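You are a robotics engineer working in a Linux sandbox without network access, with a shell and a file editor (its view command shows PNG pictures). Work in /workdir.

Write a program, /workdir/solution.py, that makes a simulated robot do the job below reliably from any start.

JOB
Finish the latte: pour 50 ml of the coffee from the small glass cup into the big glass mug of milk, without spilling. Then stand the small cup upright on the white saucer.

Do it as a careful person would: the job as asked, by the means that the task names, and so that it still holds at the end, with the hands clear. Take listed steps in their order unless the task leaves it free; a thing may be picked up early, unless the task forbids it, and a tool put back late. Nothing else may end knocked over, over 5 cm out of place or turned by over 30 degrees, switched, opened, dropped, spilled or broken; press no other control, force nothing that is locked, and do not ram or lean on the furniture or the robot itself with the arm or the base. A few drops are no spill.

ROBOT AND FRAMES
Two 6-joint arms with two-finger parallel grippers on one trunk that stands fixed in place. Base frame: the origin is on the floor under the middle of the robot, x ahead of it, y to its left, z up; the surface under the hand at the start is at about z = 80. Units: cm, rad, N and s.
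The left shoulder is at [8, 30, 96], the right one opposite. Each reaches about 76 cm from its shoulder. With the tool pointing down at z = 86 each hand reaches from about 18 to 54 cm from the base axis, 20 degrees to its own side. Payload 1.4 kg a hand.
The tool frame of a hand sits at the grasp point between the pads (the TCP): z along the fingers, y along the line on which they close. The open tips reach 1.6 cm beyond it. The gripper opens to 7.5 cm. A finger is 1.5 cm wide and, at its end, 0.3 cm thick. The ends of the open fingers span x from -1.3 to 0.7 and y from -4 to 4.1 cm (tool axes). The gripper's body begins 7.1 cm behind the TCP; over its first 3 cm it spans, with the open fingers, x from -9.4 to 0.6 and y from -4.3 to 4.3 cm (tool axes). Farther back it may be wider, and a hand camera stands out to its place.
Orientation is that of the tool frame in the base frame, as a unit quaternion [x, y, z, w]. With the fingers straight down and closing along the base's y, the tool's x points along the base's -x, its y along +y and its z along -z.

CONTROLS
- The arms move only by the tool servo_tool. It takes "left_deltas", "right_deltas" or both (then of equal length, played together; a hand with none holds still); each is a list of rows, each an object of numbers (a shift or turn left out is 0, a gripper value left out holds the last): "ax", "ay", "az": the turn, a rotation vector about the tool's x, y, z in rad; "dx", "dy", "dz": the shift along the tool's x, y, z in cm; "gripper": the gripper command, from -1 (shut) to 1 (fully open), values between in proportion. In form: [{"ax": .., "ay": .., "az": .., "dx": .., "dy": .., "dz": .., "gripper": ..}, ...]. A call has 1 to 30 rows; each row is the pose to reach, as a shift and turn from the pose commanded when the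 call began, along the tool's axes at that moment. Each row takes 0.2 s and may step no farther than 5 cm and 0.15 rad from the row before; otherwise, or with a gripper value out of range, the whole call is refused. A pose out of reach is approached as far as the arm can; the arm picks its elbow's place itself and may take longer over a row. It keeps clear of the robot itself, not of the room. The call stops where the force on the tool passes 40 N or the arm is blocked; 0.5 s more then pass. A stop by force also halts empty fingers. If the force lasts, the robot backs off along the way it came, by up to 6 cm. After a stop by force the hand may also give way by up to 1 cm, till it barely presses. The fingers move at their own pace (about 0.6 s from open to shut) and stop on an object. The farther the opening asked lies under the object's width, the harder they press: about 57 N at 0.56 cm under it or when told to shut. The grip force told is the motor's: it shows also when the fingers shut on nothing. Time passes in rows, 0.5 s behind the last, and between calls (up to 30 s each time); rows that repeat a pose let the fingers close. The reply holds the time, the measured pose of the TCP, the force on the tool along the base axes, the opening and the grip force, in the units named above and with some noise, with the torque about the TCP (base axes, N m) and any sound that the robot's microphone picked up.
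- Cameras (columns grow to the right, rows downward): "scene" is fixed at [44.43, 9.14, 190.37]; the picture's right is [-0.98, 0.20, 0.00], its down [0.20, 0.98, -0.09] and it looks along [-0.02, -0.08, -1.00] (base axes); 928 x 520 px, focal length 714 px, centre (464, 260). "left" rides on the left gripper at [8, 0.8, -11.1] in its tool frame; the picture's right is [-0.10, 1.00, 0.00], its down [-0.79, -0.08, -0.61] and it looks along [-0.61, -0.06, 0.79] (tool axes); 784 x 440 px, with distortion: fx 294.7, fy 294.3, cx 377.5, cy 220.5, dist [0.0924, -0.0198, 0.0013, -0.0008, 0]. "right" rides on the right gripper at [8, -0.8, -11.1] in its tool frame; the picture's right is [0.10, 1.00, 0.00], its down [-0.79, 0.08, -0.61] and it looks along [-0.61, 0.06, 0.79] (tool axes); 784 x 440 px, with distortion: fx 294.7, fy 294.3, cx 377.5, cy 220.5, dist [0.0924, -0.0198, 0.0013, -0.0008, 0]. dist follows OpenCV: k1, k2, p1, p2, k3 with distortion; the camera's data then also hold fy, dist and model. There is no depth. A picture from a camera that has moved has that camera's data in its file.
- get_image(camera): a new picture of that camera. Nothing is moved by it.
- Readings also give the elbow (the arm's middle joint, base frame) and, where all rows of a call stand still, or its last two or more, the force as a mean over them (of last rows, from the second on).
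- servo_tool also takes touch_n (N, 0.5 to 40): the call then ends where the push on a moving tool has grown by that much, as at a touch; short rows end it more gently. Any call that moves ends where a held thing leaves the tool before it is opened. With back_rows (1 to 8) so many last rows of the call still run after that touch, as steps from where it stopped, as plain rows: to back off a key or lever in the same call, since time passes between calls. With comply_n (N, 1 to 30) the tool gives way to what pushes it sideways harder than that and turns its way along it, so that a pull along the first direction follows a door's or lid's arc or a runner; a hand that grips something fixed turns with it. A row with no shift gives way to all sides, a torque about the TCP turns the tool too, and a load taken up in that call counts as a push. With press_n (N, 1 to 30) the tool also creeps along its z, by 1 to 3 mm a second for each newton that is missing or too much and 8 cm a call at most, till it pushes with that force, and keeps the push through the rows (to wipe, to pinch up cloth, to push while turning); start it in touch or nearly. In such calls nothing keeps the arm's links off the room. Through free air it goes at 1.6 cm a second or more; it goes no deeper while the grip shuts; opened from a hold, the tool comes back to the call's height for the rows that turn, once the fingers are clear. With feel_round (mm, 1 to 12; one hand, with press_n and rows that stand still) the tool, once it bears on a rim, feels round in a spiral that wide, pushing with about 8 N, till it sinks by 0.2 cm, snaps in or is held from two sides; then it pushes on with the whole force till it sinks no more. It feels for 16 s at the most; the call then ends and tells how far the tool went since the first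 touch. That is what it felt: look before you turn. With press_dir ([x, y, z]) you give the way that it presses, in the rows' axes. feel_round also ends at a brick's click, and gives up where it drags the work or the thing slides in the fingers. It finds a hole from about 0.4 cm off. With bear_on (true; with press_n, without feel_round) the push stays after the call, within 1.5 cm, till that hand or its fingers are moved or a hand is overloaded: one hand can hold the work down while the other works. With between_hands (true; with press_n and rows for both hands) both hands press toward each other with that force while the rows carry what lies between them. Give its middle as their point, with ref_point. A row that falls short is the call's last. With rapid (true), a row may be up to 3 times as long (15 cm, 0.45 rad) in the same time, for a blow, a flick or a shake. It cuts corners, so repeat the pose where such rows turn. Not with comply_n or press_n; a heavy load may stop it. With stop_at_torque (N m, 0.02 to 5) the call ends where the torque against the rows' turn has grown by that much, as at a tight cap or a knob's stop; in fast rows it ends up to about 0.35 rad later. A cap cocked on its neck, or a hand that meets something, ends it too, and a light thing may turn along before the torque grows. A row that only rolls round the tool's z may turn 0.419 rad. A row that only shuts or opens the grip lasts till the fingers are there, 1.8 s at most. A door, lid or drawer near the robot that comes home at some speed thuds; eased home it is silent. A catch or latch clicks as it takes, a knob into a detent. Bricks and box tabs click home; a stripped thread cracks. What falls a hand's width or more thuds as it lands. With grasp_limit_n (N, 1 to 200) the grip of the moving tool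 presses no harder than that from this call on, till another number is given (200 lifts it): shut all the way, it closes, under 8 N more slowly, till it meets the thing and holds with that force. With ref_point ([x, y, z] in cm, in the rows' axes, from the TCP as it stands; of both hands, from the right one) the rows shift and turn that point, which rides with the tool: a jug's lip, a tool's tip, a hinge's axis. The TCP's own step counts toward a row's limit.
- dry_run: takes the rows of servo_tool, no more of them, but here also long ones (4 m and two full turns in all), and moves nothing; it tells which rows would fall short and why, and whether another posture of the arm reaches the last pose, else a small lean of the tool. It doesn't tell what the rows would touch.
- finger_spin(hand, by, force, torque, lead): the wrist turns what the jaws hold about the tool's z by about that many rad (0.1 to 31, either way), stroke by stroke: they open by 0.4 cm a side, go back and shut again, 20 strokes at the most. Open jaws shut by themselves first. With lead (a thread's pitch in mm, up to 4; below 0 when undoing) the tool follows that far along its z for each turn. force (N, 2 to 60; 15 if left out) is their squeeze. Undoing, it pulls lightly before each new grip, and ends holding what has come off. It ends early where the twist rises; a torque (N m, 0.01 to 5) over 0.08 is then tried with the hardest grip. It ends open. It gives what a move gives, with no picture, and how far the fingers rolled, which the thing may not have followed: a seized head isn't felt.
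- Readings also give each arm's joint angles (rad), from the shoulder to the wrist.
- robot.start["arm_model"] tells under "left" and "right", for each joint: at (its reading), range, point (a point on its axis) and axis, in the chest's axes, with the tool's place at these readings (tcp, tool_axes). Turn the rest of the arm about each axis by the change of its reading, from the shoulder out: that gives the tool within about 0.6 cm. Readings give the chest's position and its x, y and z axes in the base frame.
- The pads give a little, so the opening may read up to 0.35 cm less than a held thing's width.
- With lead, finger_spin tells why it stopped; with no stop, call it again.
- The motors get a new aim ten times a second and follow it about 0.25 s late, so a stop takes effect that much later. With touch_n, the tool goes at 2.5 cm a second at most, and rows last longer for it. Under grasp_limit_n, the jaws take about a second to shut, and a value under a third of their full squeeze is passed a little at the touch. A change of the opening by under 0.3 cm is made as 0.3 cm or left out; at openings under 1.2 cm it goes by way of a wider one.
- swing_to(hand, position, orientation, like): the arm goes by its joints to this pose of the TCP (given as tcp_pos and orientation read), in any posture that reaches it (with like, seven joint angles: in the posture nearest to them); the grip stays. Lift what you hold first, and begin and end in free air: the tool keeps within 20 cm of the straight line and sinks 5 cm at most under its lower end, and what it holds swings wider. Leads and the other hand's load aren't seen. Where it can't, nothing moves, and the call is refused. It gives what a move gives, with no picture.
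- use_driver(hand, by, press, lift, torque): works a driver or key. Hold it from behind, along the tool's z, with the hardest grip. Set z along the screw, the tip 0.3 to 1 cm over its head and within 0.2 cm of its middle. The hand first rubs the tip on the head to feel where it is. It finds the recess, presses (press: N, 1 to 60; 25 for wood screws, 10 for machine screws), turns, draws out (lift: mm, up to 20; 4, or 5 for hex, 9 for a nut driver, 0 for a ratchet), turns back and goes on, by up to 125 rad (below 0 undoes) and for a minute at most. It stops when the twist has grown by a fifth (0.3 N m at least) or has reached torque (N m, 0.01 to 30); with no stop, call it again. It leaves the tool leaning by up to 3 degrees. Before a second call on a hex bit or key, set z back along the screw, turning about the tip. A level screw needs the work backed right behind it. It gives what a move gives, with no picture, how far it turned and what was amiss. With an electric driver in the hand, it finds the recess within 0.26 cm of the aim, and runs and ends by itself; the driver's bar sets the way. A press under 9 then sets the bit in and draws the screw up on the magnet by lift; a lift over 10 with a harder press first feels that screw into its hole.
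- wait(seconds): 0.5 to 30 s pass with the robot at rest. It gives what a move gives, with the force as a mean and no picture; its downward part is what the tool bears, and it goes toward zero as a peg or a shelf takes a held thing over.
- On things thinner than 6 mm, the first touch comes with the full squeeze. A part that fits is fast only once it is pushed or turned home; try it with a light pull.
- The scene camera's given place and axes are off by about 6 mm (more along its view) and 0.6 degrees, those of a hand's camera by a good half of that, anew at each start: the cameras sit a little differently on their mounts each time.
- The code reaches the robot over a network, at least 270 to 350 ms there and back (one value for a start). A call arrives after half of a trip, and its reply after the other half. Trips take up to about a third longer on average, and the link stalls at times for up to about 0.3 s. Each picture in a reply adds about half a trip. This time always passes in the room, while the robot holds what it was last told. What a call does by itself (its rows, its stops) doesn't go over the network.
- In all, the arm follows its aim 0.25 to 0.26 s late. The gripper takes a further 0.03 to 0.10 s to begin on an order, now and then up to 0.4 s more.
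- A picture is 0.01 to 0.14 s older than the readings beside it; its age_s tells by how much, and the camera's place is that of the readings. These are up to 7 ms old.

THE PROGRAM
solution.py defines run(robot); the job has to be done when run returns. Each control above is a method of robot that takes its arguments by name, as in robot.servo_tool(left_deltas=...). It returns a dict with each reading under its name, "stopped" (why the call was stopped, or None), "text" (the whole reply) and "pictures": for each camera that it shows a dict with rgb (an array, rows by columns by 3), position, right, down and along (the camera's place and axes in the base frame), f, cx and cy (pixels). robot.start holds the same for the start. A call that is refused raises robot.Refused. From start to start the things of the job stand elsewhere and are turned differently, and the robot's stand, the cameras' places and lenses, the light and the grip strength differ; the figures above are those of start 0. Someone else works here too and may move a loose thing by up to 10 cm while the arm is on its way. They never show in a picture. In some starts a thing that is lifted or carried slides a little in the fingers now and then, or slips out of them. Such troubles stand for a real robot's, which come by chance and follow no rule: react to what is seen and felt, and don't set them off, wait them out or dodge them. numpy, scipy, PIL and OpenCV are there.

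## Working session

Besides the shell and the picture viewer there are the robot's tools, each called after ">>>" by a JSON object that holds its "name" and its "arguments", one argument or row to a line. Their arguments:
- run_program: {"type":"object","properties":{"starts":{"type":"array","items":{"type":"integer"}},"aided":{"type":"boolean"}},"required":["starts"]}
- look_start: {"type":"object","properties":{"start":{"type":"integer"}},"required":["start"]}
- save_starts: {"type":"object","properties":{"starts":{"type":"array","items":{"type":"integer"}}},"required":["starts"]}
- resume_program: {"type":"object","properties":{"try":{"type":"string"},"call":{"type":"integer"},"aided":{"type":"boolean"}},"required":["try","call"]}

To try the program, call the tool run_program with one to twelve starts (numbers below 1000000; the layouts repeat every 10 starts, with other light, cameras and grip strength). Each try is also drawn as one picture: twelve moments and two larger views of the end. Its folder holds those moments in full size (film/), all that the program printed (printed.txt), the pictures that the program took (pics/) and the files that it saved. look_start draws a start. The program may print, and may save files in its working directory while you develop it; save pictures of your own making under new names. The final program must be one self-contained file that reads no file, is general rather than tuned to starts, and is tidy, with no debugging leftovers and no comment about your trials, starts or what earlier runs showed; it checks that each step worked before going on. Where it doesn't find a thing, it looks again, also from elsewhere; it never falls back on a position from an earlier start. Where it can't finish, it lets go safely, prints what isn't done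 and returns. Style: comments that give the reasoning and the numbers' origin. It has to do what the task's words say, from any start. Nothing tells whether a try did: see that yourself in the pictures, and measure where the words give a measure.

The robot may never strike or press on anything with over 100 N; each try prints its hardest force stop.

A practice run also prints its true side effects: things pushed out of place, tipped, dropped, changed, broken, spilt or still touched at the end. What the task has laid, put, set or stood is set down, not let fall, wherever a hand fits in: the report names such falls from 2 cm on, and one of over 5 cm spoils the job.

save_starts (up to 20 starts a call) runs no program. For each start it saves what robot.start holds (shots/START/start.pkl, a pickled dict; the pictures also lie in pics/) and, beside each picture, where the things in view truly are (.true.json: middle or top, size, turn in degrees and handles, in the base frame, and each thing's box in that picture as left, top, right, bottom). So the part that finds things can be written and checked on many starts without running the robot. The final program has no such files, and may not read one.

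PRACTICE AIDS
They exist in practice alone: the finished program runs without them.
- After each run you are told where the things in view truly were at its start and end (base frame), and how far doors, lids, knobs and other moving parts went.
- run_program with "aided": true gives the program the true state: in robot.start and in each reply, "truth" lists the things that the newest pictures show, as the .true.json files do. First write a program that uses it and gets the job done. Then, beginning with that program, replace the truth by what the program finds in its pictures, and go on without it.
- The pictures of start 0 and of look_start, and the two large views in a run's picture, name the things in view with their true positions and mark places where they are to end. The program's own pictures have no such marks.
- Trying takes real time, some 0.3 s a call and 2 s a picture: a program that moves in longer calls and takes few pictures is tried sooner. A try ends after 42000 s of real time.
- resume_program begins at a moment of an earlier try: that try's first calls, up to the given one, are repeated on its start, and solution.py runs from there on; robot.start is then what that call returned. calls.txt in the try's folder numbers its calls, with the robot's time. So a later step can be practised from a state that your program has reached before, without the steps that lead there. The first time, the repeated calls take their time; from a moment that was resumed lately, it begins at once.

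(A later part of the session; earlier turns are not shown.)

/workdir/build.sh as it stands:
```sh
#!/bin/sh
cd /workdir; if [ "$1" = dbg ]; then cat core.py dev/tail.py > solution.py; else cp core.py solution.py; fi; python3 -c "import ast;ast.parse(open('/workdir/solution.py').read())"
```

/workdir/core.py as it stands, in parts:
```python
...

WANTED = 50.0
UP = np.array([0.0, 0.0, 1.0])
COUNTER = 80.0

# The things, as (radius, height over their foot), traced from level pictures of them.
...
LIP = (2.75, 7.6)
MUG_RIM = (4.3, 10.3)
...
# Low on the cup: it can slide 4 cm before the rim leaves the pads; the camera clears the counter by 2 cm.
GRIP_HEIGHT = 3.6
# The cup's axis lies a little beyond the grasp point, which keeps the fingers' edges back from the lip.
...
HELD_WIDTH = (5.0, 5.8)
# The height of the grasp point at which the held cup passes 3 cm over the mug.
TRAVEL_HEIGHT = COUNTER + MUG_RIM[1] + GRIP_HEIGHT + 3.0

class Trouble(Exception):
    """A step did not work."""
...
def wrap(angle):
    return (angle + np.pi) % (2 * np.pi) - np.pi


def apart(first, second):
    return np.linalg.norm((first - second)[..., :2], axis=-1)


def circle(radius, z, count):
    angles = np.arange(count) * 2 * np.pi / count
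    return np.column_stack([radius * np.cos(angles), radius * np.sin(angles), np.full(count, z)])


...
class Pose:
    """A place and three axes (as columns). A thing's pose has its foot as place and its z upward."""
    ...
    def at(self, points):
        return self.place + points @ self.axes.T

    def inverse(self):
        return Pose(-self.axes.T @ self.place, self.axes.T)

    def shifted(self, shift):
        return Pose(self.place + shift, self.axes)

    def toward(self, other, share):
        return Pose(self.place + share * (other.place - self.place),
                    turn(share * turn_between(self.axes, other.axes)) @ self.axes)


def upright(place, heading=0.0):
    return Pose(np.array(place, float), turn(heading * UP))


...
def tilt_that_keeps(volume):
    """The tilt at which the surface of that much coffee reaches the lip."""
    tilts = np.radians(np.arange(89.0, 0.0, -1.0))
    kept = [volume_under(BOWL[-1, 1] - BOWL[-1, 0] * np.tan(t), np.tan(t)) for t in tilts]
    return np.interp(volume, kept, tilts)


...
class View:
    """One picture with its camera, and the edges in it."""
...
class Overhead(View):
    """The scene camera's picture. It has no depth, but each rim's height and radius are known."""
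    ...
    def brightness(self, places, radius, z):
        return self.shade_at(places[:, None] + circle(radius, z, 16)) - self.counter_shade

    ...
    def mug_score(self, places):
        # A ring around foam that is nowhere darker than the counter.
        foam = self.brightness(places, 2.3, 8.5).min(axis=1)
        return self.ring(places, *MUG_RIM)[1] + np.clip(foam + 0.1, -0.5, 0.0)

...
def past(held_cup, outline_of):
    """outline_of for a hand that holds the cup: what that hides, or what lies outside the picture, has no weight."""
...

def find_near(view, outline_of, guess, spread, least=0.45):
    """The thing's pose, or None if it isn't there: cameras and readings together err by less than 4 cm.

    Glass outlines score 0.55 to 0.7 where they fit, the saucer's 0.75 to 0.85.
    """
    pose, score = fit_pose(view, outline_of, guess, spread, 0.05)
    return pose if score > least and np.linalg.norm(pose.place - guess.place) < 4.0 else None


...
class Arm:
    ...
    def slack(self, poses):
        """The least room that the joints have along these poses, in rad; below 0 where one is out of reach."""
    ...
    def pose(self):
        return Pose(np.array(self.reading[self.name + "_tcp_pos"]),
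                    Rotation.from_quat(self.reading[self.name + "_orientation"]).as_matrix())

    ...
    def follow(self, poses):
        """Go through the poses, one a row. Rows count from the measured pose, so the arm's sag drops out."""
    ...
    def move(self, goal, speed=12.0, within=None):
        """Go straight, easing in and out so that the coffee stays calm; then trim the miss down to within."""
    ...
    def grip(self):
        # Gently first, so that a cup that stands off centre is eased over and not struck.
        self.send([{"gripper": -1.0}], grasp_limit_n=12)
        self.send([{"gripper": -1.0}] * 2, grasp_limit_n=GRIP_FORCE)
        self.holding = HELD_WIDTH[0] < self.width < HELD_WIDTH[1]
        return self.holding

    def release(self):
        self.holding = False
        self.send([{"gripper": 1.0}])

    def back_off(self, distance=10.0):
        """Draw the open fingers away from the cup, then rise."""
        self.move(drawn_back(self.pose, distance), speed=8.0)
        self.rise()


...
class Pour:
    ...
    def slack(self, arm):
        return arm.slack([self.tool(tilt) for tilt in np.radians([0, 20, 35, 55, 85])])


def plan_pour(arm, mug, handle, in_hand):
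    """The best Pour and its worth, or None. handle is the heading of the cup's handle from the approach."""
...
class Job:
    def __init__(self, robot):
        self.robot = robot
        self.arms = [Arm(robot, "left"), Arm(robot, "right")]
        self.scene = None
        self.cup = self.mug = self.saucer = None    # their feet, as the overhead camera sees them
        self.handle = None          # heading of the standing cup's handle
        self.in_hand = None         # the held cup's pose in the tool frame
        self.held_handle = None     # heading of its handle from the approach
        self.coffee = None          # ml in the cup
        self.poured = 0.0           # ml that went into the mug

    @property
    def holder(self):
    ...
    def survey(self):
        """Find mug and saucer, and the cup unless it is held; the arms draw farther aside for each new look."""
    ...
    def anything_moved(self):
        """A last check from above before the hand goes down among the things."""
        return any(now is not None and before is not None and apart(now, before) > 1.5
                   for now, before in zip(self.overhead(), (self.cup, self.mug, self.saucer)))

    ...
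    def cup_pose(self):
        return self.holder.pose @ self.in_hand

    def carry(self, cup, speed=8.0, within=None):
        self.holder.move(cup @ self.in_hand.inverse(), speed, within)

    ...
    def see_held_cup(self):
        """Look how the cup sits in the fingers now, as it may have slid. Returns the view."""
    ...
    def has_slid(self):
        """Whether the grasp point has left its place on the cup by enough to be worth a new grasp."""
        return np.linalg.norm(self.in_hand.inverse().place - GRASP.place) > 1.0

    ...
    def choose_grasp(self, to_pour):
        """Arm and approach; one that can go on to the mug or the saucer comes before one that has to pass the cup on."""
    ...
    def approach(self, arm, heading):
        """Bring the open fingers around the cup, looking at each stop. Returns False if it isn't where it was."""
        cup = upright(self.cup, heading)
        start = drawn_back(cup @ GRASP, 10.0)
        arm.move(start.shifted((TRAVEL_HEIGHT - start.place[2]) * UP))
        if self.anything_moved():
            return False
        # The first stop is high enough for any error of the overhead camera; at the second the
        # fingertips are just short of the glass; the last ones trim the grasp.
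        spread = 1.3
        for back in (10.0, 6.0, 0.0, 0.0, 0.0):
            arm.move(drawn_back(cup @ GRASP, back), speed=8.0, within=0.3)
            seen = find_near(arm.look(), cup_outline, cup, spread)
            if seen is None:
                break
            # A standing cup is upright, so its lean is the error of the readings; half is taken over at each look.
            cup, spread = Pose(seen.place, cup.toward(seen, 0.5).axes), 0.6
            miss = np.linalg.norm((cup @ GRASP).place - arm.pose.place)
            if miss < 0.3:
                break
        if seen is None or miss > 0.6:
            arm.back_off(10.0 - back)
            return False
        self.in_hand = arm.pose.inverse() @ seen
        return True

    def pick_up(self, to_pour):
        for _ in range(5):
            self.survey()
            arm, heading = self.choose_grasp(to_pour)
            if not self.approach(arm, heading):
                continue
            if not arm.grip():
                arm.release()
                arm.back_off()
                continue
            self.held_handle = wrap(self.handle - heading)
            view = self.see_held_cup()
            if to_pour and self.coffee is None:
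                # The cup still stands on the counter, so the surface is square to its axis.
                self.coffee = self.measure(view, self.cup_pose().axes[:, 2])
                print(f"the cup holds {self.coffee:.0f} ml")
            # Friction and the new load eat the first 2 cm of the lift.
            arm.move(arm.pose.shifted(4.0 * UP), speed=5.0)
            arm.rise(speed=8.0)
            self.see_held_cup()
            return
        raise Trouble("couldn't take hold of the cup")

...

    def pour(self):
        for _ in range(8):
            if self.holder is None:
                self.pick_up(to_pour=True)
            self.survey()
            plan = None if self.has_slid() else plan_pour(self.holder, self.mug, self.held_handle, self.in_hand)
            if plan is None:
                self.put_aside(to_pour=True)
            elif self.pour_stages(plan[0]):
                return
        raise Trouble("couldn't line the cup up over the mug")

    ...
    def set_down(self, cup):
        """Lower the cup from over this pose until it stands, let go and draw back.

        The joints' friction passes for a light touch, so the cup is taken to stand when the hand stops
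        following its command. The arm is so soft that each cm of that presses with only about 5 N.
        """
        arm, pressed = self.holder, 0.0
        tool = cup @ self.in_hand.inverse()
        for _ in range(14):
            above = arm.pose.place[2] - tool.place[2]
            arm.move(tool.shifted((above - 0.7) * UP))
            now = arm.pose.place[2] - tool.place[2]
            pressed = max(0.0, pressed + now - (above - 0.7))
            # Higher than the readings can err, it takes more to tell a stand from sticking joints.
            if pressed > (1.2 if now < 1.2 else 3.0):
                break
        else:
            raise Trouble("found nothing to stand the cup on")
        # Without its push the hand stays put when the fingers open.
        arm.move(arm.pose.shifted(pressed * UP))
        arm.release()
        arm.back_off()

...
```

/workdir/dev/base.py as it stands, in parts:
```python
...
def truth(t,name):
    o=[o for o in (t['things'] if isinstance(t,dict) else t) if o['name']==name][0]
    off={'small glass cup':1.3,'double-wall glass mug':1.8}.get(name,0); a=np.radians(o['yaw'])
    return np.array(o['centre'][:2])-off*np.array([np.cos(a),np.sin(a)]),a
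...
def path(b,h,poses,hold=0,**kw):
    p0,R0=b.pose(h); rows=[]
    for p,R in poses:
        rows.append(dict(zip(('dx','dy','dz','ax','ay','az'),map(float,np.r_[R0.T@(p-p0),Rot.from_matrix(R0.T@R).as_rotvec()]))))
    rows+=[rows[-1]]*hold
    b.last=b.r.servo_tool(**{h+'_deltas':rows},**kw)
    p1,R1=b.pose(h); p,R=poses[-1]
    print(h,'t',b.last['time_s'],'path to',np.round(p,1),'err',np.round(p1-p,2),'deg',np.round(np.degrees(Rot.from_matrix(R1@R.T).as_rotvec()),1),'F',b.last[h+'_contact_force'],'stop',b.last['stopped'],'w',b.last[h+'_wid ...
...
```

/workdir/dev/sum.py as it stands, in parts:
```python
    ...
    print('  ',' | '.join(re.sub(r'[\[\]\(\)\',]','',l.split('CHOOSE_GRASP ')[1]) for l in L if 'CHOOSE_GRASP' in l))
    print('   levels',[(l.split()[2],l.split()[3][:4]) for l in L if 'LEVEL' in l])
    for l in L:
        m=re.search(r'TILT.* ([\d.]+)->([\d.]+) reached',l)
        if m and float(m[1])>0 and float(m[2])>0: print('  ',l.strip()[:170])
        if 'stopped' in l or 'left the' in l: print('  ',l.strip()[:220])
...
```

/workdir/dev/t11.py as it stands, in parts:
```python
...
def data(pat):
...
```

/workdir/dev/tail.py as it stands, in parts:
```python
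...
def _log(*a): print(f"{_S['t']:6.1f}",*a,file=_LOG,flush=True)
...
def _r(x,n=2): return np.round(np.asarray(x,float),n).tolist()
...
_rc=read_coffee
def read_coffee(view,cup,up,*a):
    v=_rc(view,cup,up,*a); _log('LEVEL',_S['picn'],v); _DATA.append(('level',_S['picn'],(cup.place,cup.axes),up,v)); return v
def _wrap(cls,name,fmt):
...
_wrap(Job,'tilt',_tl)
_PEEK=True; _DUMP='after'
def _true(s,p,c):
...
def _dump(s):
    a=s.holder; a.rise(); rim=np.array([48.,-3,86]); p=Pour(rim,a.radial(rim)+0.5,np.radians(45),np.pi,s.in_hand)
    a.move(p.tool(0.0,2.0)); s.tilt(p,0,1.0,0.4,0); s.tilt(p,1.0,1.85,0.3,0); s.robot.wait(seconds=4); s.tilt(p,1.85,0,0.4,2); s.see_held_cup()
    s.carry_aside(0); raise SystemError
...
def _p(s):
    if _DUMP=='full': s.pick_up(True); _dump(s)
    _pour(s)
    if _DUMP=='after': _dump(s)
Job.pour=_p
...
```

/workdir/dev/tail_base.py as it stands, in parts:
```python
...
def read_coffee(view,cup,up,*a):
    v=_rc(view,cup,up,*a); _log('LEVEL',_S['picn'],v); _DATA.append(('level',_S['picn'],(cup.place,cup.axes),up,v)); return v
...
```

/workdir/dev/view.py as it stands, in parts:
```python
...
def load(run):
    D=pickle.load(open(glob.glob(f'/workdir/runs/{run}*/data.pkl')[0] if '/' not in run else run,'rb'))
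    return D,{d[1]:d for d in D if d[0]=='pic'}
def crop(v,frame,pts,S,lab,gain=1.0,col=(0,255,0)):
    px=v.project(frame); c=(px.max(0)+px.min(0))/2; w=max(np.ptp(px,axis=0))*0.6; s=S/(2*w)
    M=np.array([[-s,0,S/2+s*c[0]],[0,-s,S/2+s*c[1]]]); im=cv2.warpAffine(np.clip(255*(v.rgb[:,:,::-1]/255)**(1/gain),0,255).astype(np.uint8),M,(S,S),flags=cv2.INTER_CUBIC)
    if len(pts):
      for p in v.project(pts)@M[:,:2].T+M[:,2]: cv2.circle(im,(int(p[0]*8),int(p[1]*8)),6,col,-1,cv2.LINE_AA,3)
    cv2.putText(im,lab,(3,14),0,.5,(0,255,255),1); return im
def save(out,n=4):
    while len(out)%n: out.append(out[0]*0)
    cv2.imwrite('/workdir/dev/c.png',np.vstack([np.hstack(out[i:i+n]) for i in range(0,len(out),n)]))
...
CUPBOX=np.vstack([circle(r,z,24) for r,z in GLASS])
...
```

```bash
cd /workdir; python3 dev/sum.py 014
cat > dev/t14.py <<'E'
import sys,glob; sys.path.insert(0,'/workdir/dev')
from view import *
for f in sorted(glob.glob('/workdir/runs/014*/data.pkl')):
    D,P=load(f); print(f)
    for d in D:
        if d[0]=='study':
            c=Pose(*d[3]); m=Pose(*d[4]); v=View(P[d[1]][3]); tt=[o['tilt'] for o in P[d[1]][4] if 'small' in o['name']]
            print(d[1],'tilt %.0f'%np.degrees(d[2]),'true',tt,'by mug %.1f'%np.degrees(np.arccos(c.axes[:,2]@m.axes[:,2])),'mug %.2f'%d[5],np.degrees(m.axes[:2,2]).round(1),'UP %.1f %.2f'%read_coffee(v,c,UP),'mug up %.1f %.2f'%read_coffee(v,c,m.axes[:,2]))
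E
python3 dev/t14.py
```

```text
== 014_start16 186.2 s
  scores {'approach': (4, 0.61, 0.7), 'see_held_cup': (20, 0.47, 0.62), 'aim': (2, 0.63, 0.65)}
   left -64 handle rel -179
   levels [('24', '(np.'), ('47', '(np.'), ('63', '(np.')]
   69.6 TILT heading 20 skew 45 25.8->14.3 reached 16.0 lip-mug [-0.86, -2.21, 9.74]
   89.8 TILT heading 20 skew 45 30.0->64.1 reached 63.2 lip-mug [0.32, 0.02, 4.03] TRUE tilt 63 lip [-0.5, -0.7, 4.1] gap 2.1
   104.5 TILT heading 20 skew 45 25.8->14.3 reached 15.2 lip-mug [-0.89, -2.02, 10.66]
   125.7 TILT heading 20 skew 45 30.0->73.4 reached 72.4 lip-mug [0.27, -0.01, 3.32] TRUE tilt 72 lip [-0.7, -0.6, 3.5] gap 2.3
   141.1 TILT heading 20 skew 45 25.8->14.3 reached 15.4 lip-mug [-1.0, -2.08, 10.27]
   165.1 TILT heading -10 skew 45 57.3->106.0 reached 105.3 lip-mug [0.14, -0.18, 3.28] TRUE tilt 105 lip [-21.7, -14.9, -1.8] gap 19.7
   tcp in cup x -0.02 0.11 z 3.7 3.8 rot 2.5
   set_down steps  surveys 2
== 014_start27 289.6 s
  scores {'approach': (9, 0.57, 0.69), 'see_held_cup': (28, 0.22, 0.66), 'aim': (5, 0.47, 0.56)}
   left -99 handle rel -21 | left -51 handle rel 24
   levels [('23', '(np.'), ('93', '(np.'), ('111', '(np.')]
   159.5 TILT heading -57 skew -53 25.8->14.3 reached 15.1 lip-mug [0.7, 2.02, 10.4]
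   186.7 TILT heading -57 skew -53 30.0->63.9 reached 63.1 lip-mug [0.29, 0.16, 4.1] TRUE tilt 61 lip [-1.2, -0.2, 3.6] gap 1.7
   202.0 TILT heading -57 skew -53 25.8->14.3 reached 15.3 lip-mug [0.73, 2.09, 11.11]
   226.4 TILT heading -57 skew -53 30.0->76.5 reached 75.7 lip-mug [0.24, 0.0, 3.4] TRUE tilt 73 lip [-1.2, -0.4, 3.3] gap 2.3
   242.5 TILT heading -57 skew -53 25.8->14.3 reached 15.6 lip-mug [0.67, 2.1, 11.08]
   267.8 TILT heading -10 skew 45 57.3->106.0 reached 104.9 lip-mug [0.1, -0.15, 2.61] TRUE tilt 106 lip [-13.2, 3.1, -1.0] gap 8.1
   tcp in cup x -1.59 -0.06 z 3.04 6.68 rot 3.3
   set_down steps ........| surveys 4
/workdir/runs/014_start16/data.pkl
32 tilt 26 true [24] by mug 22.4 mug 0.64 [-1.   3.1] UP 70.7 0.92 mug up 70.8 0.95
34 tilt 14 true [15] by mug 15.0 mug 0.61 [-2.2  2.6] UP 71.0 0.79 mug up 71.0 0.81
36 tilt 0 true [5] by mug 4.7 mug 0.62 [-4.  2.] UP 67.6 0.76 mug up 69.1 0.78
38 tilt -16 true [18] by mug 15.5 mug 0.55 [-5.7  1.1] UP 69.9 0.78 mug up 72.6 0.80
49 tilt 26 true [24] by mug 22.1 mug 0.59 [-1.   3.5] UP 37.9 0.84 mug up 38.3 0.83
51 tilt 14 true [15] by mug 14.1 mug 0.57 [-1.9  2.7] UP 37.6 0.89 mug up 37.6 0.91
53 tilt 0 true [6] by mug 5.9 mug 0.58 [-4.   1.5] UP 37.9 0.96 mug up 38.2 0.97
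55 tilt -16 true [18] by mug 24.1 mug 0.76 [8.8 4. ] UP 37.7 0.62 mug up 34.1 0.53
65 tilt 26 true [24] by mug 22.1 mug 0.58 [-1.3  3.2] UP 20.9 0.84 mug up 20.9 0.85
67 tilt 14 true [15] by mug 15.6 mug 0.53 [-2.4  0.4] UP 20.9 0.87 mug up 21.2 0.88
69 tilt 0 true [5] by mug 4.9 mug 0.59 [-4.3  1.6] UP 21.1 0.93 mug up 21.1 0.96
71 tilt -16 true [18] by mug 24.8 mug 0.71 [8.6 3.9] UP 18.9 0.61 mug up 16.3 0.53
/workdir/runs/014_start27/data.pkl
74 tilt 26 true [23] by mug 22.3 mug 0.52 [ 1.6 -4.2] UP 68.9 0.92 mug up 72.2 0.99
76 tilt 14 true [13] by mug 16.3 mug 0.60 [1.8 0.2] UP 67.7 1.02 mug up 67.7 1.00
78 tilt 0 true [2] by mug 1.1 mug 0.65 [0.1 0.2] UP 71.4 0.95 mug up 71.4 0.95
80 tilt -16 true [17] by mug 14.7 mug 0.56 [1.2 0.5] UP 72.9 0.93 mug up 73.3 0.93
95 tilt 26 true [23] by mug 23.0 mug 0.46 [ 1.2 -2.5] UP 45.2 1.04 mug up 45.2 1.06
97 tilt 14 true [14] by mug 16.9 mug 0.54 [2.3 0.3] UP 32.9 0.90 mug up 45.0 0.91
99 tilt 0 true [2] by mug 0.1 mug 0.54 [-1.  -0.2] UP 43.8 0.97 mug up 41.3 0.96
101 tilt -16 true [17] by mug 19.3 mug 0.48 [ 2.  -4.2] UP 44.3 0.93 mug up 42.6 0.93
113 tilt 26 true [23] by mug 22.4 mug 0.45 [ 2. -4.] UP 19.3 1.11 mug up 19.3 1.14
115 tilt 14 true [14] by mug 17.4 mug 0.51 [1.9 0.3] UP 19.4 1.07 mug up 19.4 1.07
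117 tilt 0 true [2] by mug 3.7 mug 0.51 [ 1.6 -3. ] UP 19.9 1.01 mug up 19.9 1.02
119 tilt -16 true [17] by mug 19.4 mug 0.46 [ 1.9 -4.7] UP 19.4 0.96 mug up 17.3 0.95
```

```bash
cd /workdir; grep -vE 'approach|park|set_down' runs/014_start27/log.txt | cut -c1-165 | sed -n 1,34p; python3 - <<'E'
import sys; sys.path.insert(0,'/workdir/dev')
from view import *
D,P=load('014_start27'); out=[]
for d in D:
    if d[0]=='fit' and d[2]=='aim':
        v=View(P[d[1]][3]); c=Pose(*d[4]); pts=c.at(d[8][::2]); out.append(crop(v,c.at(np.vstack([circle(6,0,12),circle(3,-10,12)])),pts,426,f'{d[1]} {d[5]:.2f}'))
out=out[:2]+out[-1:]
F=[d for d in D if d[0]=='fit' and d[2]=='see_held_cup']
for d in F[1:4]:
    v=View(P[d[1]][3]); c=Pose(*d[4]); out.append(crop(v,c.at(CUPBOX*[1.6,1.6,1.3]),c.at(d[8][::2]),426,f'{d[1]} {d[5]:.2f}'))
save(out,3)
E
```

```text
   8.2 SURVEY [[34.6, 7.2, 80.0], [59.8, 3.0, 80.0], [57.1, -18.6, 80.0], -120.0]
   8.2 CHOOSE_GRASP ('left', -99, 'handle rel', -21)
  46.8 # 21 left 1 grip<pick_up<pour<_p [36.06, 7.21, 83.07] w 5.28 8.8 F [3.3, -1.4, -0.4] 
  48.6 # 22 left 2 grip<pick_up<pour<_p [36.06, 7.22, 83.07] w 5.25 52.3 F [3.1, -0.9, 0.3] 
  48.6 FIT 23 see_held_cup score 0.65 at [36.32, 7.1, 79.49] d [0.39, -0.07, -0.03] lean [0.2, 0.2, 0.0] [([34.9, 5.9, 83.8], -121.0, 0)]
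  48.6 SEE_HELD_CUP ('tcp in cup', [-0.23, -0.32, 3.57], 'rot', [-0.2, 0.4, 0.2])
  48.6 LEVEL 23 (np.float64(69.1483035344524), np.float64(0.9733540415763855))
  53.0 # 24 left 6 move<pick_up<pour [35.6, 7.51, 86.51] w 5.46 53.9 F [0.6, -0.4, -3.2] 
  55.9 # 25 left 10 move<rise<pick_up [35.57, 7.68, 96.54] w 5.46 53.7 F [-0.6, -1.3, -3.9] 
  55.9 FIT 26 see_held_cup score 0.22 at [35.56, 7.56, 92.36] d [-0.2, -0.06, -0.6] lean [1.7, 0.9, 0.0] [([34.3, 5.8, 94.6], -122.0, 9)]
  55.9 FIT 26 see_held_cup score 0.66 at [35.38, 6.34, 89.86] d [-0.38, -1.28, -1.6] lean [-2.6, 2.0, 0.2] [([34.3, 5.8, 94.6], -122.0, 9)]
  55.9 SEE_HELD_CUP ('tcp in cup', [-1.39, -0.43, 6.66], 'rot', [1.4, 3.3, 0.2])
  55.9 SURVEY [None, [59.8, 3.0, 80.0], [57.1, -18.6, 80.0], None]
  68.1 # 28 left 30 move<carry<carry_high [40.28, 0.07, 100.6] w 5.46 54.0 F [-4.4, 7.0, -4.2] 
  68.1 FIT 30 see_held_cup score 0.61 at [41.68, 0.25, 93.92] d [-0.02, 0.05, -0.02] lean [-0.3, 0.2, -0.0] [([41.6, -1.1, 98.4], -35.0, 8)]
  68.1 SEE_HELD_CUP ('tcp in cup', [-1.38, -0.47, 6.66], 'rot', [1.6, 3.2, 0.2])
  74.3 # 31 left 10 move<carry<put_aside [40.92, -0.45, 90.81] w 5.46 53.5 F [-0.1, -0.1, 1.1] 
  75.6 # 32 left 2 move<carry<put_aside [40.64, -0.21, 90.07] w 5.46 53.9 F [1.2, -1.5, 0.7] 
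  75.6 FIT 33 see_held_cup score 0.64 at [42.07, 0.04, 83.37] d [-0.03, -0.01, -0.04] lean [-0.9, 0.2, -0.0] [([42.0, -1.2, 87.8], -34.0, 8)]
  75.6 SEE_HELD_CUP ('tcp in cup', [-1.37, -0.51, 6.68], 'rot', [1.9, 3.2, 0.2])
  92.8 # 44 left 3 move<rise<back_off [32.81, 0.72, 96.35] w 7.44 0.1 F [0.3, 0.0, -3.0] 
  97.3 SURVEY [[41.2, -0.6, 80.0], [59.8, 3.0, 80.0], [57.1, -18.6, 80.0], -27.0]
  97.3 CHOOSE_GRASP ('left', -51, 'handle rel', 24)
 135.2 # 64 left 1 grip<pick_up<pour<_p [42.56, -0.88, 83.18] w 5.37 14.5 F [1.8, -0.9, 0.0] 
 136.5 # 65 left 2 grip<pick_up<pour<_p [42.57, -0.86, 83.19] w 5.31 52.1 F [1.3, -0.8, 0.3] 
 136.5 FIT 66 see_held_cup score 0.65 at [42.86, -0.69, 79.47] d [0.18, 0.19, -0.15] lean [-0.4, 0.5, 0.0] [([43.2, -1.6, 83.8], -32.0, 1)]
 136.5 SEE_HELD_CUP ('tcp in cup', [-0.18, -0.32, 3.72], 'rot', [0.8, -0.1, 0.1])
 139.7 # 67 left 6 move<pick_up<pour [41.87, -0.44, 85.89] w 5.31 51.1 F [0.1, 0.5, -4.5] 
 142.8 # 68 left 11 move<rise<pick_up [41.73, -0.17, 96.84] w 5.31 51.9 F [1.0, -0.1, -4.5] 
 142.8 FIT 69 see_held_cup score 0.62 at [41.92, 0.17, 93.12] d [0.01, 0.07, 0.0] lean [0.2, 0.1, -0.0] [([42.3, -1.1, 97.3], -32.0, 3)]
 142.8 SEE_HELD_CUP ('tcp in cup', [-0.17, -0.34, 3.72], 'rot', [0.8, -0.1, 0.1])
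 142.8 SURVEY [None, [59.8, 3.0, 80.0], [57.1, -18.6, 80.0], None]
 151.7 # 71 left 21 move<_ps2<pour [61.69, 8.91, 98.71] w 5.31 51.7 F [-5.7, 0.5, -2.4] 
 153.0 # 72 left 2 move<_ps2<pour [61.83, 9.28, 97.26] w 5.31 51.7 F [-13.2, 1.9, -4.6] 
```

View /workdir/dev/c.png

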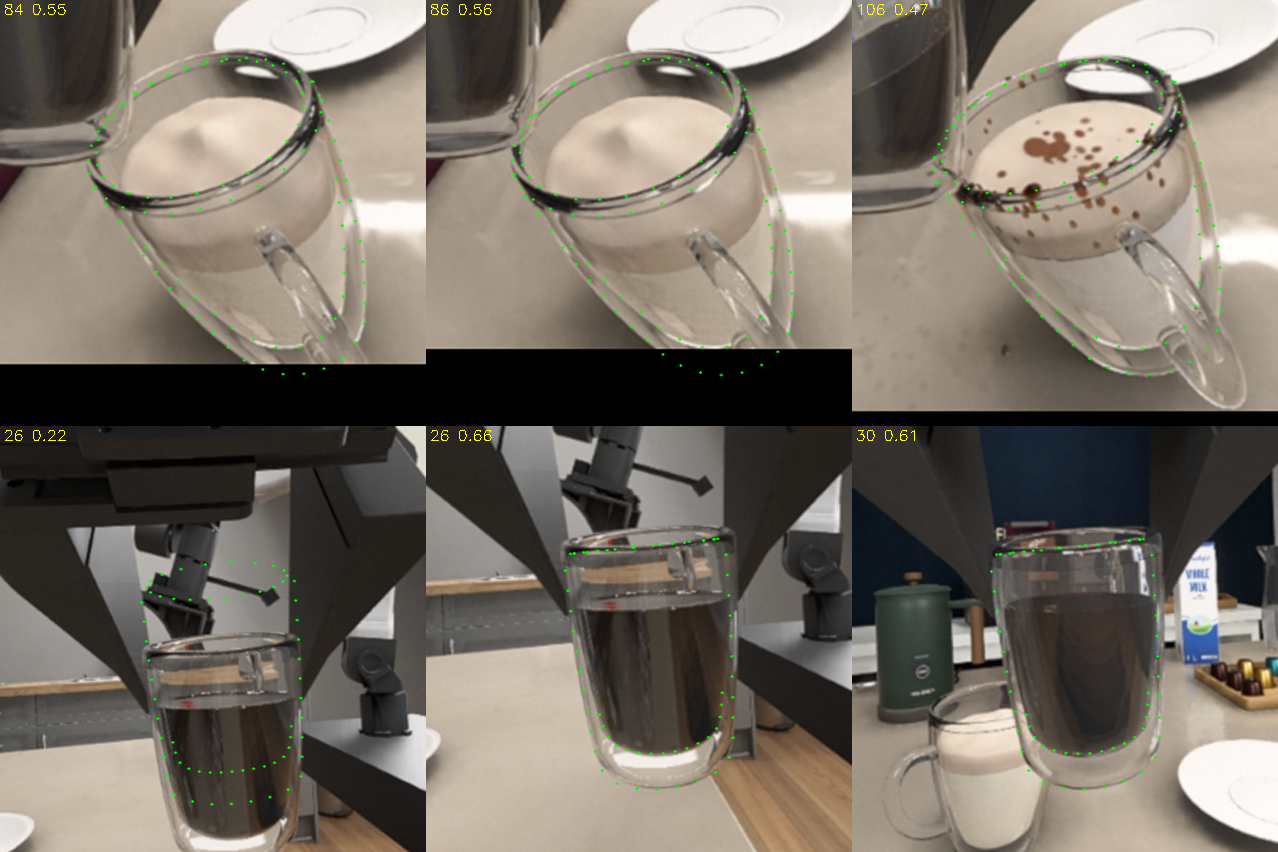

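```bash
cd /workdir; cp dev/tail_base.py dev/tail.py; python3 - <<'E'
s=open('core.py').read()
def rep(a,b,n=1):
    global s
    assert s.count(a)==n,(a,s.count(a)); s=s.replace(a,b)
def between(a,b,new):
    global s
    i=s.index(a); j=s.index(b,i); s=s[:i]+new+s[j:]
rep("GRIP_HEIGHT = 3.6","GRIP_HEIGHT = 3.4")
rep('''# The height of the grasp point at which the held cup passes 3 cm over the mug.
TRAVEL_HEIGHT = COUNTER + MUG_RIM[1] + GRIP_HEIGHT + 3.0''','''# The height of the grasp point at which the cup passes over the mug even if it has slid down to its rim.
TRAVEL_HEIGHT = COUNTER + MUG_RIM[1] + LIP[1] + 0.5''')
rep('''def find_near(view, outline_of, guess, spread, least=0.45):
    """The thing's pose, or None if it isn't there: cameras and readings together err by less than 4 cm.

    Glass outlines score 0.55 to 0.7 where they fit, the saucer's 0.75 to 0.85.
    """''','''def find_near(view, outline_of, guess, spread, least):
    """The thing's pose, or None if it isn't there: cameras and readings together err by less than 4 cm.

    least is the score asked for: about three quarters of what the outline gets where it fits.
    """''')
rep("cup_outline, cup, spread)","cup_outline, cup, spread, least=0.45)")
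rep('''        # A ring around foam that is nowhere darker than the counter.
        foam = self.brightness(places, 2.3, 8.5).min(axis=1)''','''        # A ring around foam that, but for spots of coffee, is no darker than the counter.
        foam = np.percentile(self.brightness(places, 2.8, 8.5), 30, axis=1)''')
rep('''        self.coffee = None          # ml in the cup
        self.poured = 0.0           # ml that went into the mug

''','''        self.readings = []          # of the ml now in the cup
        self.given = None           # what the cup held before the last stage, plus what the mug had got by then

''')
rep('''        self.readings = []          # of the ml now in the cup
        self.given = None           # what the cup held before the last stage, plus what the mug had got by then

    @property
    def holder(self):
        return next((arm for arm in self.arms if arm.holding), None)
''','''        self.readings = []          # of the ml that the cup holds now
        self.poured = 0.0           # ml that went into the mug
        self.total = None           # ml in cup and mug together; settled by the first stage of pouring

    @property
    def holder(self):
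        return next((arm for arm in self.arms if arm.holding), None)

    @property
    def coffee(self):
        """The ml in the cup. A reflection can mislead one reading, but not those at other tilts."""
        if not self.readings:
            raise Trouble("can't read the level of the coffee")
        return np.median(self.readings)
''')
rep('''        """A last check from above before the hand goes down among the things."""
        return any(now is not None and before is not None and apart(now, before) > 1.5''','''        """A last check from above before the hand goes down among the things, which move by 10 cm at most."""
        return any(now is not None and before is not None and 1.5 < apart(now, before) < 13.0''')
between("    def pick_up(self","    def pour(self):",'''    def lift(self):
        """Raise the cup in two steps. If it slides in the fingers, stand it back and return False."""
        arm, stood = self.holder, self.cup_pose()
        # Friction and the new load eat up to 2 cm of the first step.
        for height, speed in ((arm.pose.place[2] + 4.0, 5.0), (TRAVEL_HEIGHT, 8.0)):
            arm.move(arm.pose.shifted((height - arm.pose.place[2]) * UP), speed)
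            self.see_held_cup()
            if self.has_slid():
                print("the cup has slid in the fingers; taking it anew")
                self.set_down(Pose(np.append(self.cup_pose().place[:2], stood.place[2]), stood.axes))
                return False
        return True

    def pick_up(self, to_pour):
        for _ in range(6):
            self.survey()
            arm, heading = self.choose_grasp(to_pour)
            if not self.approach(arm, heading):
                continue
            if not arm.grip():
                arm.release()
                arm.back_off()
                continue
            self.held_handle = wrap(self.handle - heading)
            view = self.see_held_cup()
            if to_pour:
                # The cup still stands on the counter, so the surface is square to its axis.
                self.gauge(view, self.cup_pose().axes[:, 2])
            if self.lift():
                return
        raise Trouble("couldn't take hold of the cup")

    # ---- pouring

    def gauge(self, view, up=UP):
        """Add what this view shows of the coffee's level to the readings."""
        volume, clarity = read_coffee(view, self.cup_pose(), up)
        if clarity > 0.5:
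            self.readings.append(volume)
        if self.total is not None and self.readings:
            self.poured = self.total - self.coffee

    def tilt(self, pour, start, end, extra, rate=0.3):
        """Tilt from start to end at rate (rad/s), extra cm higher than need be."""
        pour.in_hand = self.in_hand
        count = int(np.clip(np.ceil(abs(end - start) / (0.2 * rate)), 3, 30))
        # What the hand is off the path by fades out over the first four rows.
        off = pour.tool(start, extra).inverse() @ self.holder.pose
        self.holder.follow([pour.tool(start + (end - start) * row / count, extra)
                            @ off.toward(upright([0, 0, 0]), min(1.0, row / min(count, 4))) for row in range(1, count + 1)])

    def aim(self, pour, look_tilt):
        """With the cup tilted short of pouring, find the mug in the hand's picture and line up over it."""
        spread = 1.3
        for _ in range(4):
            view = self.see_held_cup()
            rim = find_near(view, past(self.cup_pose(), mug_outline), upright(pour.rim), spread, least=0.36)
            if rim is None or self.has_slid():
                return False
            pour.rim, pour.in_hand, spread = rim.place, self.in_hand, 0.7
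            goal = pour.tool(look_tilt, 2.0)
            if np.linalg.norm(goal.place - self.holder.pose.place) < 1.0:
                self.gauge(view)
                return pour.slack(self.holder) > 0.0
            self.holder.move(goal, speed=6.0)
        return False

    def pour_stage(self, pour, look_tilt, last_tilt):
        """Tilt the lined-up cup to last_tilt and back upright, reading on the way what is left."""
        self.total, self.readings = self.poured + self.coffee, []
        # Briskly, since a trickle runs down the outer wall.
        self.tilt(pour, look_tilt, last_tilt, 0.0)
        # On the way back the hand lags below its path, so that runs higher.
        stops = (last_tilt, look_tilt, look_tilt / 2, 0.0)
        for start, end in zip(stops, stops[1:]):
            self.tilt(pour, start, end, 2.0)
            self.gauge(self.see_held_cup())
        print(f"{self.poured:.1f} ml poured, {self.coffee:.1f} ml left in the cup")

    def pour_stages(self, pour):
        """Pour until the mug has the wanted amount. Returns False if the mug or the grasp has to be seen to first."""
        self.holder.move(pour.tool(0.0, 3.5), speed=8.0, within=1.0)
        view = self.see_held_cup()
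        if self.has_slid():
            return False
        self.gauge(view)
        # The tilt asked for beyond the one that just keeps what then remains; unknown until a stage is measured.
        offset = None
        for _ in range(6):
            if self.poured > WANTED - SHORTFALL:
                return True
            if self.coffee < 5.0:
                raise Trouble("the cup is empty")
            # Margins of 6 and 7 degrees for the error of the readings and for sloshing.
            pour.first_tilt = tilt_that_keeps(self.coffee) - 0.1
            look_tilt = min(np.radians(26), pour.first_tilt - 0.12)
            self.tilt(pour, 0.0, look_tilt, 2.0, rate=0.25)
            if not self.aim(pour, look_tilt):
                self.tilt(pour, look_tilt, 0.0, 3.5)
                return False
            # The readings may be off by 6 degrees, about 10 ml, and what is poured can't be taken back.
            before, missing = self.coffee, WANTED - self.poured
            keep = before - missing + (min(10.0, missing) if offset is None else 0.0)
            last_tilt = tilt_that_keeps(keep) + (offset or 0.0)
            self.pour_stage(pour, look_tilt, last_tilt)
            # If nothing ran, the offset is a little more than that; over 12 degrees it would be a misreading.
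            offset = min(0.21, last_tilt - tilt_that_keeps(self.coffee) + (0.04 if before - self.coffee < 1.5 else 0.0))
        raise Trouble("the coffee doesn't run as it should")

''')
rep('''WANTED = 50.0
''','''WANTED = 50.0
# One more stage gives at least 3 ml, so it is only worth it if more than that is missing.
SHORTFALL = 3.0
''')
rep('''        arm, pressed = self.holder, 0.0
        tool = cup @ self.in_hand.inverse()
''','''        arm, pressed = self.holder, 0.0
        if self.cup_pose().place[2] > cup.place[2] + 5.0:
            self.carry(cup.shifted(3.5 * UP), within=0.6)
            self.see_held_cup()
        tool = cup @ self.in_hand.inverse()
''')
rep('''        self.see_held_cup()
        self.carry(upright(spot + 3.5 * UP, heading), within=0.6)
        self.see_held_cup()
        self.set_down(upright(spot, heading))''','''        self.see_held_cup()
        self.set_down(upright(spot, heading))''')
rep("                self.coffee = None\n","                self.readings, self.total = [], None\n")
open('core.py','w').write(s)
t=open('dev/tail.py').read()
t=t.replace("v=_rc(view,cup,up,*a); _log('LEVEL',_S['picn'],v); _DATA.append(('level',_S['picn'],(cup.place,cup.axes),up,v)); return v","v=_rc(view,cup,up,*a); _log('LEVEL',_S['picn'],'%.1f %.2f'%v); _DATA.append(('level',_S['picn'],(cup.place,cup.axes),up,v[0])); return v")
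t=t.replace("s.tilt(p,0,1.0,0.4,0); s.tilt(p,1.0,1.85,0.3,0); s.robot.wait(seconds=4); s.tilt(p,1.85,0,0.4,2); s.see_held_cup()","s.tilt(p,0,1.0,0,0.4); s.tilt(p,1.0,1.85,0); s.robot.wait(seconds=4); s.tilt(p,1.85,0,2,0.4)")
t=t.replace("if _DUMP=='full': s.pick_up(True); _dump(s)","""if _DUMP=='full':
        s.pick_up(True); s.survey(); p=plan_pour(s.holder,s.mug,s.held_handle,s.in_hand)[0]; s.holder.move(p.tool(0.0,3.5),8.0,1.0); s.gauge(s.see_held_cup())
        s.tilt(p,0,0.45,2.0); s.aim(p,0.45); s.tilt(p,0.45,0,3.5); print('readings',_r(s.readings,1)); _dump(s)""")
t=t.replace("_PEEK=True; _DUMP='after'","_PEEK=False; _DUMP='full'")
open('dev/tail.py','w').write(t)
t=open('dev/sum.py').read().replace("if m and float(m[1])>0 and float(m[2])>0","if m and float(m[2])>35").replace("[(l.split()[2],l.split()[3][:4]) for l in L if 'LEVEL' in l]","' '.join(l.split()[2]+':'+l.split()[3] for l in L if 'LEVEL' in l)"); open('dev/sum.py','w').write(t)
E
./build.sh dbg; rm dev/tail_base.py
cat > dev/t15.py <<'E'
"""margins of the overhead detectors on shots and on the runs' scene pictures"""
import sys,glob,json; sys.path.insert(0,'/workdir/dev')
from view import *
from base import truth
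def check(pic,T,lab,acc):
    sc=Overhead(pic); S={}
    for key,name,f in (('cup','small glass cup',sc.cup_score),('mug','double-wall glass mug',sc.mug_score),('saucer','saucer',sc.saucer_score)):
        try: c=np.r_[truth(T,name)[0],80]
        except IndexError: continue
        S[key]=c
        if key=='cup' and [o for o in T if o['name']==name][0]['centre'][2]>85: continue
        s=f(sc.PLACES); near=apart(sc.PLACES,c)<2.5; far=~near
        if key=='mug':
            try: far&=apart(sc.PLACES,np.r_[truth(T,'saucer')[0],80])>7.45
            except IndexError: pass
        acc.setdefault(key,[]).append((round(float(s[near].max()),2),round(float(s[far].max()),2),lab))
acc={}
if 'shots' in sys.argv:
  for s in range(60):
    T=json.load(open(f'/workdir/shots/{s}/pics/000_scene.true.json')); T=T['things'] if isinstance(T,dict) else T
    check(pickle.load(open(f'/workdir/shots/{s}/start.pkl','rb'))['pictures']['scene'],T,f's{s}',acc)
else:
  for f in sorted(sum([glob.glob(f'/workdir/runs/{p}*/data.pkl') for p in sys.argv[1].split(',')],[])):
    D,P=load(f)
    for d in D:
        if d[0]=='pic' and d[2]=='scene': check(d[3],d[4],f.split('/')[-2]+f':{d[1]}',acc)
for k,a in acc.items(): print(k,len(a),'median',np.median([x[0] for x in a]),'\n  weakest',sorted(a)[:7],'\n  false',sorted(a,key=lambda x:-x[1])[:4])
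E
(python3 dev/t15.py shots > dev/o1.txt &  python3 dev/t15.py 011,012,014; wait); cat dev/o1.txt
```

```text
cup 27 median 0.78 
  weakest [(0.67, 0.5, '012_start1:115'), (0.69, 0.47, '014_start27:7'), (0.7, 0.46, '014_start27:5'), (0.7, 0.6, '011_start0:112'), (0.71, 0.59, '012_start2:116'), (0.74, 0.43, '012_start1:70'), (0.74, 0.43, '012_start1:71')] 
  false [(0.7, 0.6, '011_start0:112'), (0.71, 0.59, '012_start2:116'), (0.85, 0.52, '012_start3:5'), (0.84, 0.52, '012_start3:7')]
mug 48 median 0.69 
  weakest [(-0.04, 0.36, '012_start3:45'), (0.18, 0.24, '012_start1:45'), (0.26, 0.39, '012_start2:54'), (0.44, 0.25, '011_start0:54'), (0.62, 0.36, '012_start3:27'), (0.66, 0.25, '012_start1:51'), (0.66, 0.25, '012_start1:70')] 
  false [(0.68, 0.4, '012_start2:116'), (0.71, 0.39, '012_start2:5'), (0.26, 0.39, '012_start2:54'), (0.69, 0.39, '012_start2:58')]
saucer 48 median 0.845 
  weakest [(0.83, 0.19, '011_start0:76'), (0.84, 0.15, '011_start0:112'), (0.84, 0.15, '012_start1:115'), (0.84, 0.16, '012_start1:45'), (0.84, 0.16, '012_start1:7'), (0.84, 0.17, '011_start0:57'), (0.84, 0.17, '012_start1:24')] 
  false [(0.89, 0.33, '014_start27:27'), (0.88, 0.29, '012_start3:7'), (0.84, 0.28, '011_start0:29'), (0.88, 0.28, '012_start3:45')]
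cup 60 median 0.84 
  weakest [(0.72, 0.48, 's27'), (0.74, 0.3, 's59'), (0.75, 0.5, 's47'), (0.75, 0.52, 's38'), (0.76, 0.47, 's8'), (0.77, 0.25, 's49'), (0.79, 0.41, 's26')] 
  false [(0.86, 0.75, 's7'), (0.85, 0.73, 's15'), (0.82, 0.57, 's32'), (0.86, 0.52, 's3')]
mug 60 median 0.75 
  weakest [(0.54, 0.28, 's39'), (0.57, 0.4, 's58'), (0.58, 0.3, 's9'), (0.59, 0.32, 's28'), (0.62, 0.38, 's18'), (0.63, 0.4, 's48'), (0.64, 0.36, 's38')] 
  false [(0.71, 0.73, 's15'), (0.78, 0.67, 's32'), (0.75, 0.61, 's45'), (0.74, 0.59, 's7')]
saucer 60 median 0.87 
  weakest [(0.5, 0.19, 's51'), (0.62, 0.33, 's31'), (0.62, 0.52, 's15'), (0.65, 0.26, 's11'), (0.69, 0.23, 's33'), (0.69, 0.25, 's5'), (0.7, 0.21, 's1')] 
  false [(0.62, 0.52, 's15'), (0.82, 0.36, 's42'), (0.87, 0.35, 's26'), (0.84, 0.34, 's50')]
```

>>> {"name": "run_program", "arguments": {
  "starts": [16,27],
  "aided": true
}}

```text
start 16: the program ran to its end; ended at 104 s after 39 calls; force stops 0; side effects: spilled 70 ml or g; espresso glass is still touched; something was spilt; picture: runs/015_start16/film.png
truly, at the start (base frame, cm): small glass cup middle [42.7, 10.4, 83.8], turned 118.0 degrees; double-wall glass mug middle [58.3, 20.1, 85.2], turned -59.0 degrees; saucer middle [58.8, -11.1, 81.0], turned -120.0 degrees; used vanilla coffee capsule middle [61.7, 43.7, 81.4], turned -86.0 degrees; steam machine drip tray middle [64.2, 53.3, 82.8], turned -55.0 degrees; steam machine brew button middle [63.8, 49.7, 103.1], slid to -0.0 (shut 0.0, open 0.2); steam wand middle [67.1, 50.8, 94.0], turned to 0.0 degrees (shut 0.0, open 72.0); folding cup shelf middle [60.1, 57.9, 94.5], turned to 92.0 degrees (shut 0.0, open 92.0); cup size dial middle [63.2, 49.5, 106.3], turned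 to -50.0 degrees (shut -50.0, open 50.0); decaf coffee capsule middle [77.4, -36.6, 81.8], turned 55.0 degrees; dark coffee capsule middle [78.3, -27.1, 81.8], turned -38.0 degrees; steam machine power switch middle [74.2, 53.2, 87.3], turned to 22.0 degrees (shut -22.0, open 22.0); milk thermometer middle [77.9, 34.0, 81.2], turned 103.0 degrees; mild coffee capsule middle [82.7, -31.9, 81.8], turned 104.0 degrees; decaf coffee capsule middle [82.3, -36.8, 81.8], turned -180.0 degrees; dark coffee capsule middle [82.8, -27.5, 81.8], turned 62.0 degrees
truly, at the end (base frame, cm): small glass cup middle [37.0, 24.1, 98.4], turned 172.0 degrees; double-wall glass mug middle [58.3, 20.1, 85.2], turned -59.0 degrees; saucer middle [58.8, -11.1, 81.0], turned -120.0 degrees; used vanilla coffee capsule middle [61.7, 43.7, 81.4], turned -86.0 degrees; steam machine brew button middle [63.8, 49.7, 103.1], slid to -0.0 (shut 0.0, open 0.2); cup size dial middle [63.2, 49.5, 106.3], turned to -50.0 degrees (shut -50.0, open 50.0); steam wand middle [67.1, 50.8, 94.0], turned to 0.0 degrees (shut 0.0, open 72.0); folding cup shelf middle [60.1, 57.9, 94.5], turned to 92.0 degrees (shut 0.0, open 92.0); steam machine drip tray middle [64.2, 53.3, 82.8], turned -55.0 degrees
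truly, parts that move: steam machine brew button slides from 0 (shut) to 2 (open) mm: -0 at the start, -0 to -0 on the way, -0 at the end; steam wand turns from 0 (shut) to 72 (open) degrees: 0 at the start, 0 to 0 on the way, 0 at the end; folding cup shelf turns from 0 (shut) to 92 (open) degrees: 92 at the start, 92 to 92 on the way, 92 at the end; cup size dial turns from -50 (shut) to 50 (open) degrees: -50 at the start, -50 to -50 on the way, -50 at the end; steam machine power switch turns from -22 (shut) to 22 (open) degrees: 22 at the start, 22 to 22 on the way, 22 at the end; steam machine capsule lid turns from 0 (shut) to 100 (open) degrees: -0 at the start, -0 to -0 on the way, -0 at the end; milk spout turns from 0 (shut) to 75 (open) degrees: 0 at the start, 0 to 0 on the way, 0 at the end; froth dial turns from -60 (shut) to 60 (open) degrees: 60 at the start, 60 to 60 on the way, 60 at the end
readings [70.6, 66.5, 71.5]
practice dump done

start 27: the program ran to its end; ended at 336 s after 151 calls; force stops 0; side effects: spilled 70 ml or g; espresso glass is still touched; something was spilt; picture: runs/015_start27/film.png
truly, at the start (base frame, cm): small glass cup middle [34.7, 5.9, 83.8], turned -121.0 degrees; double-wall glass mug middle [59.5, 3.9, 85.2], turned 120.0 degrees; saucer middle [57.5, -19.5, 81.0], turned 104.0 degrees; used vanilla coffee capsule middle [61.7, 38.7, 81.4], turned -86.0 degrees; steam machine drip tray middle [64.2, 48.3, 82.8], turned -55.0 degrees; folding cup shelf middle [60.1, 52.9, 94.5], turned to 92.0 degrees (shut 0.0, open 92.0); steam wand middle [67.1, 45.8, 94.0], turned to 0.0 degrees (shut 0.0, open 72.0); steam machine power switch middle [74.2, 48.2, 87.3], turned to 22.0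 degrees (shut -22.0, open 22.0); dark coffee capsule middle [78.3, -32.1, 81.8], turned -38.0 degrees; decaf coffee capsule middle [77.4, -41.6, 81.8], turned 55.0 degrees; milk thermometer middle [77.9, 29.0, 81.2], turned 103.0 degrees; dark coffee capsule middle [82.8, -32.5, 81.8], turned 62.0 degrees; mild coffee capsule middle [82.7, -36.9, 81.8], turned 104.0 degrees; wooden capsule tray middle [82.5, -39.5, 80.9], turned -93.0 degrees; decaf coffee capsule middle [82.3, -41.8, 81.8], turned -180.0 degrees; steam espresso machine middle [76.4, 56.8, 95.6], turned -55.0 degrees
truly, at the end (base frame, cm): small glass cup middle [38.5, 22.6, 100.2], turned -37.0 degrees; double-wall glass mug middle [59.5, 3.9, 85.2], turned 120.0 degrees; saucer middle [57.5, -19.5, 81.0], turned 104.0 degrees; used vanilla coffee capsule middle [61.7, 38.7, 81.4], turned -86.0 degrees; folding cup shelf middle [60.1, 52.9, 94.5], turned to 92.0 degrees (shut 0.0, open 92.0); steam wand middle [67.1, 45.8, 94.0], turned to 0.0 degrees (shut 0.0, open 72.0); steam machine drip tray middle [64.2, 48.3, 82.8], turned -55.0 degrees
truly, parts that move: folding cup shelf turns from 0 (shut) to 92 (open) degrees: 92 at the start, 92 to 92 on the way, 92 at the end; steam wand turns from 0 (shut) to 72 (open) degrees: 0 at the start, 0 to 0 on the way, 0 at the end; steam machine power switch turns from -22 (shut) to 22 (open) degrees: 22 at the start, 22 to 22 on the way, 22 at the end; milk spout turns from 0 (shut) to 75 (open) degrees: 0 at the start, 0 to 0 on the way, 0 at the end; froth dial turns from -60 (shut) to 60 (open) degrees: 60 at the start, 60 to 60 on the way, 60 at the end; latte machine capsule lid turns from 0 (shut) to 85 (open) degrees: -0 at the start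, -0 to -0 on the way, -0 at the end; frother button slides from 0 (shut) to 2 (open) mm: -0 at the start, -0 to -0 on the way, -0 at the end; espresso button slides from 0 (shut) to 2 (open) mm: -0 at the start, -0 to -0 on the way, -0 at the end
the cup has slid in the fingers; taking it anew
the cup has slid in the fingers; taking it anew
the cup has slid in the fingers; taking it anew
readings [70.6, 69.1, 68.4, 68.8, 66.1, 70.1]
practice dump done
```

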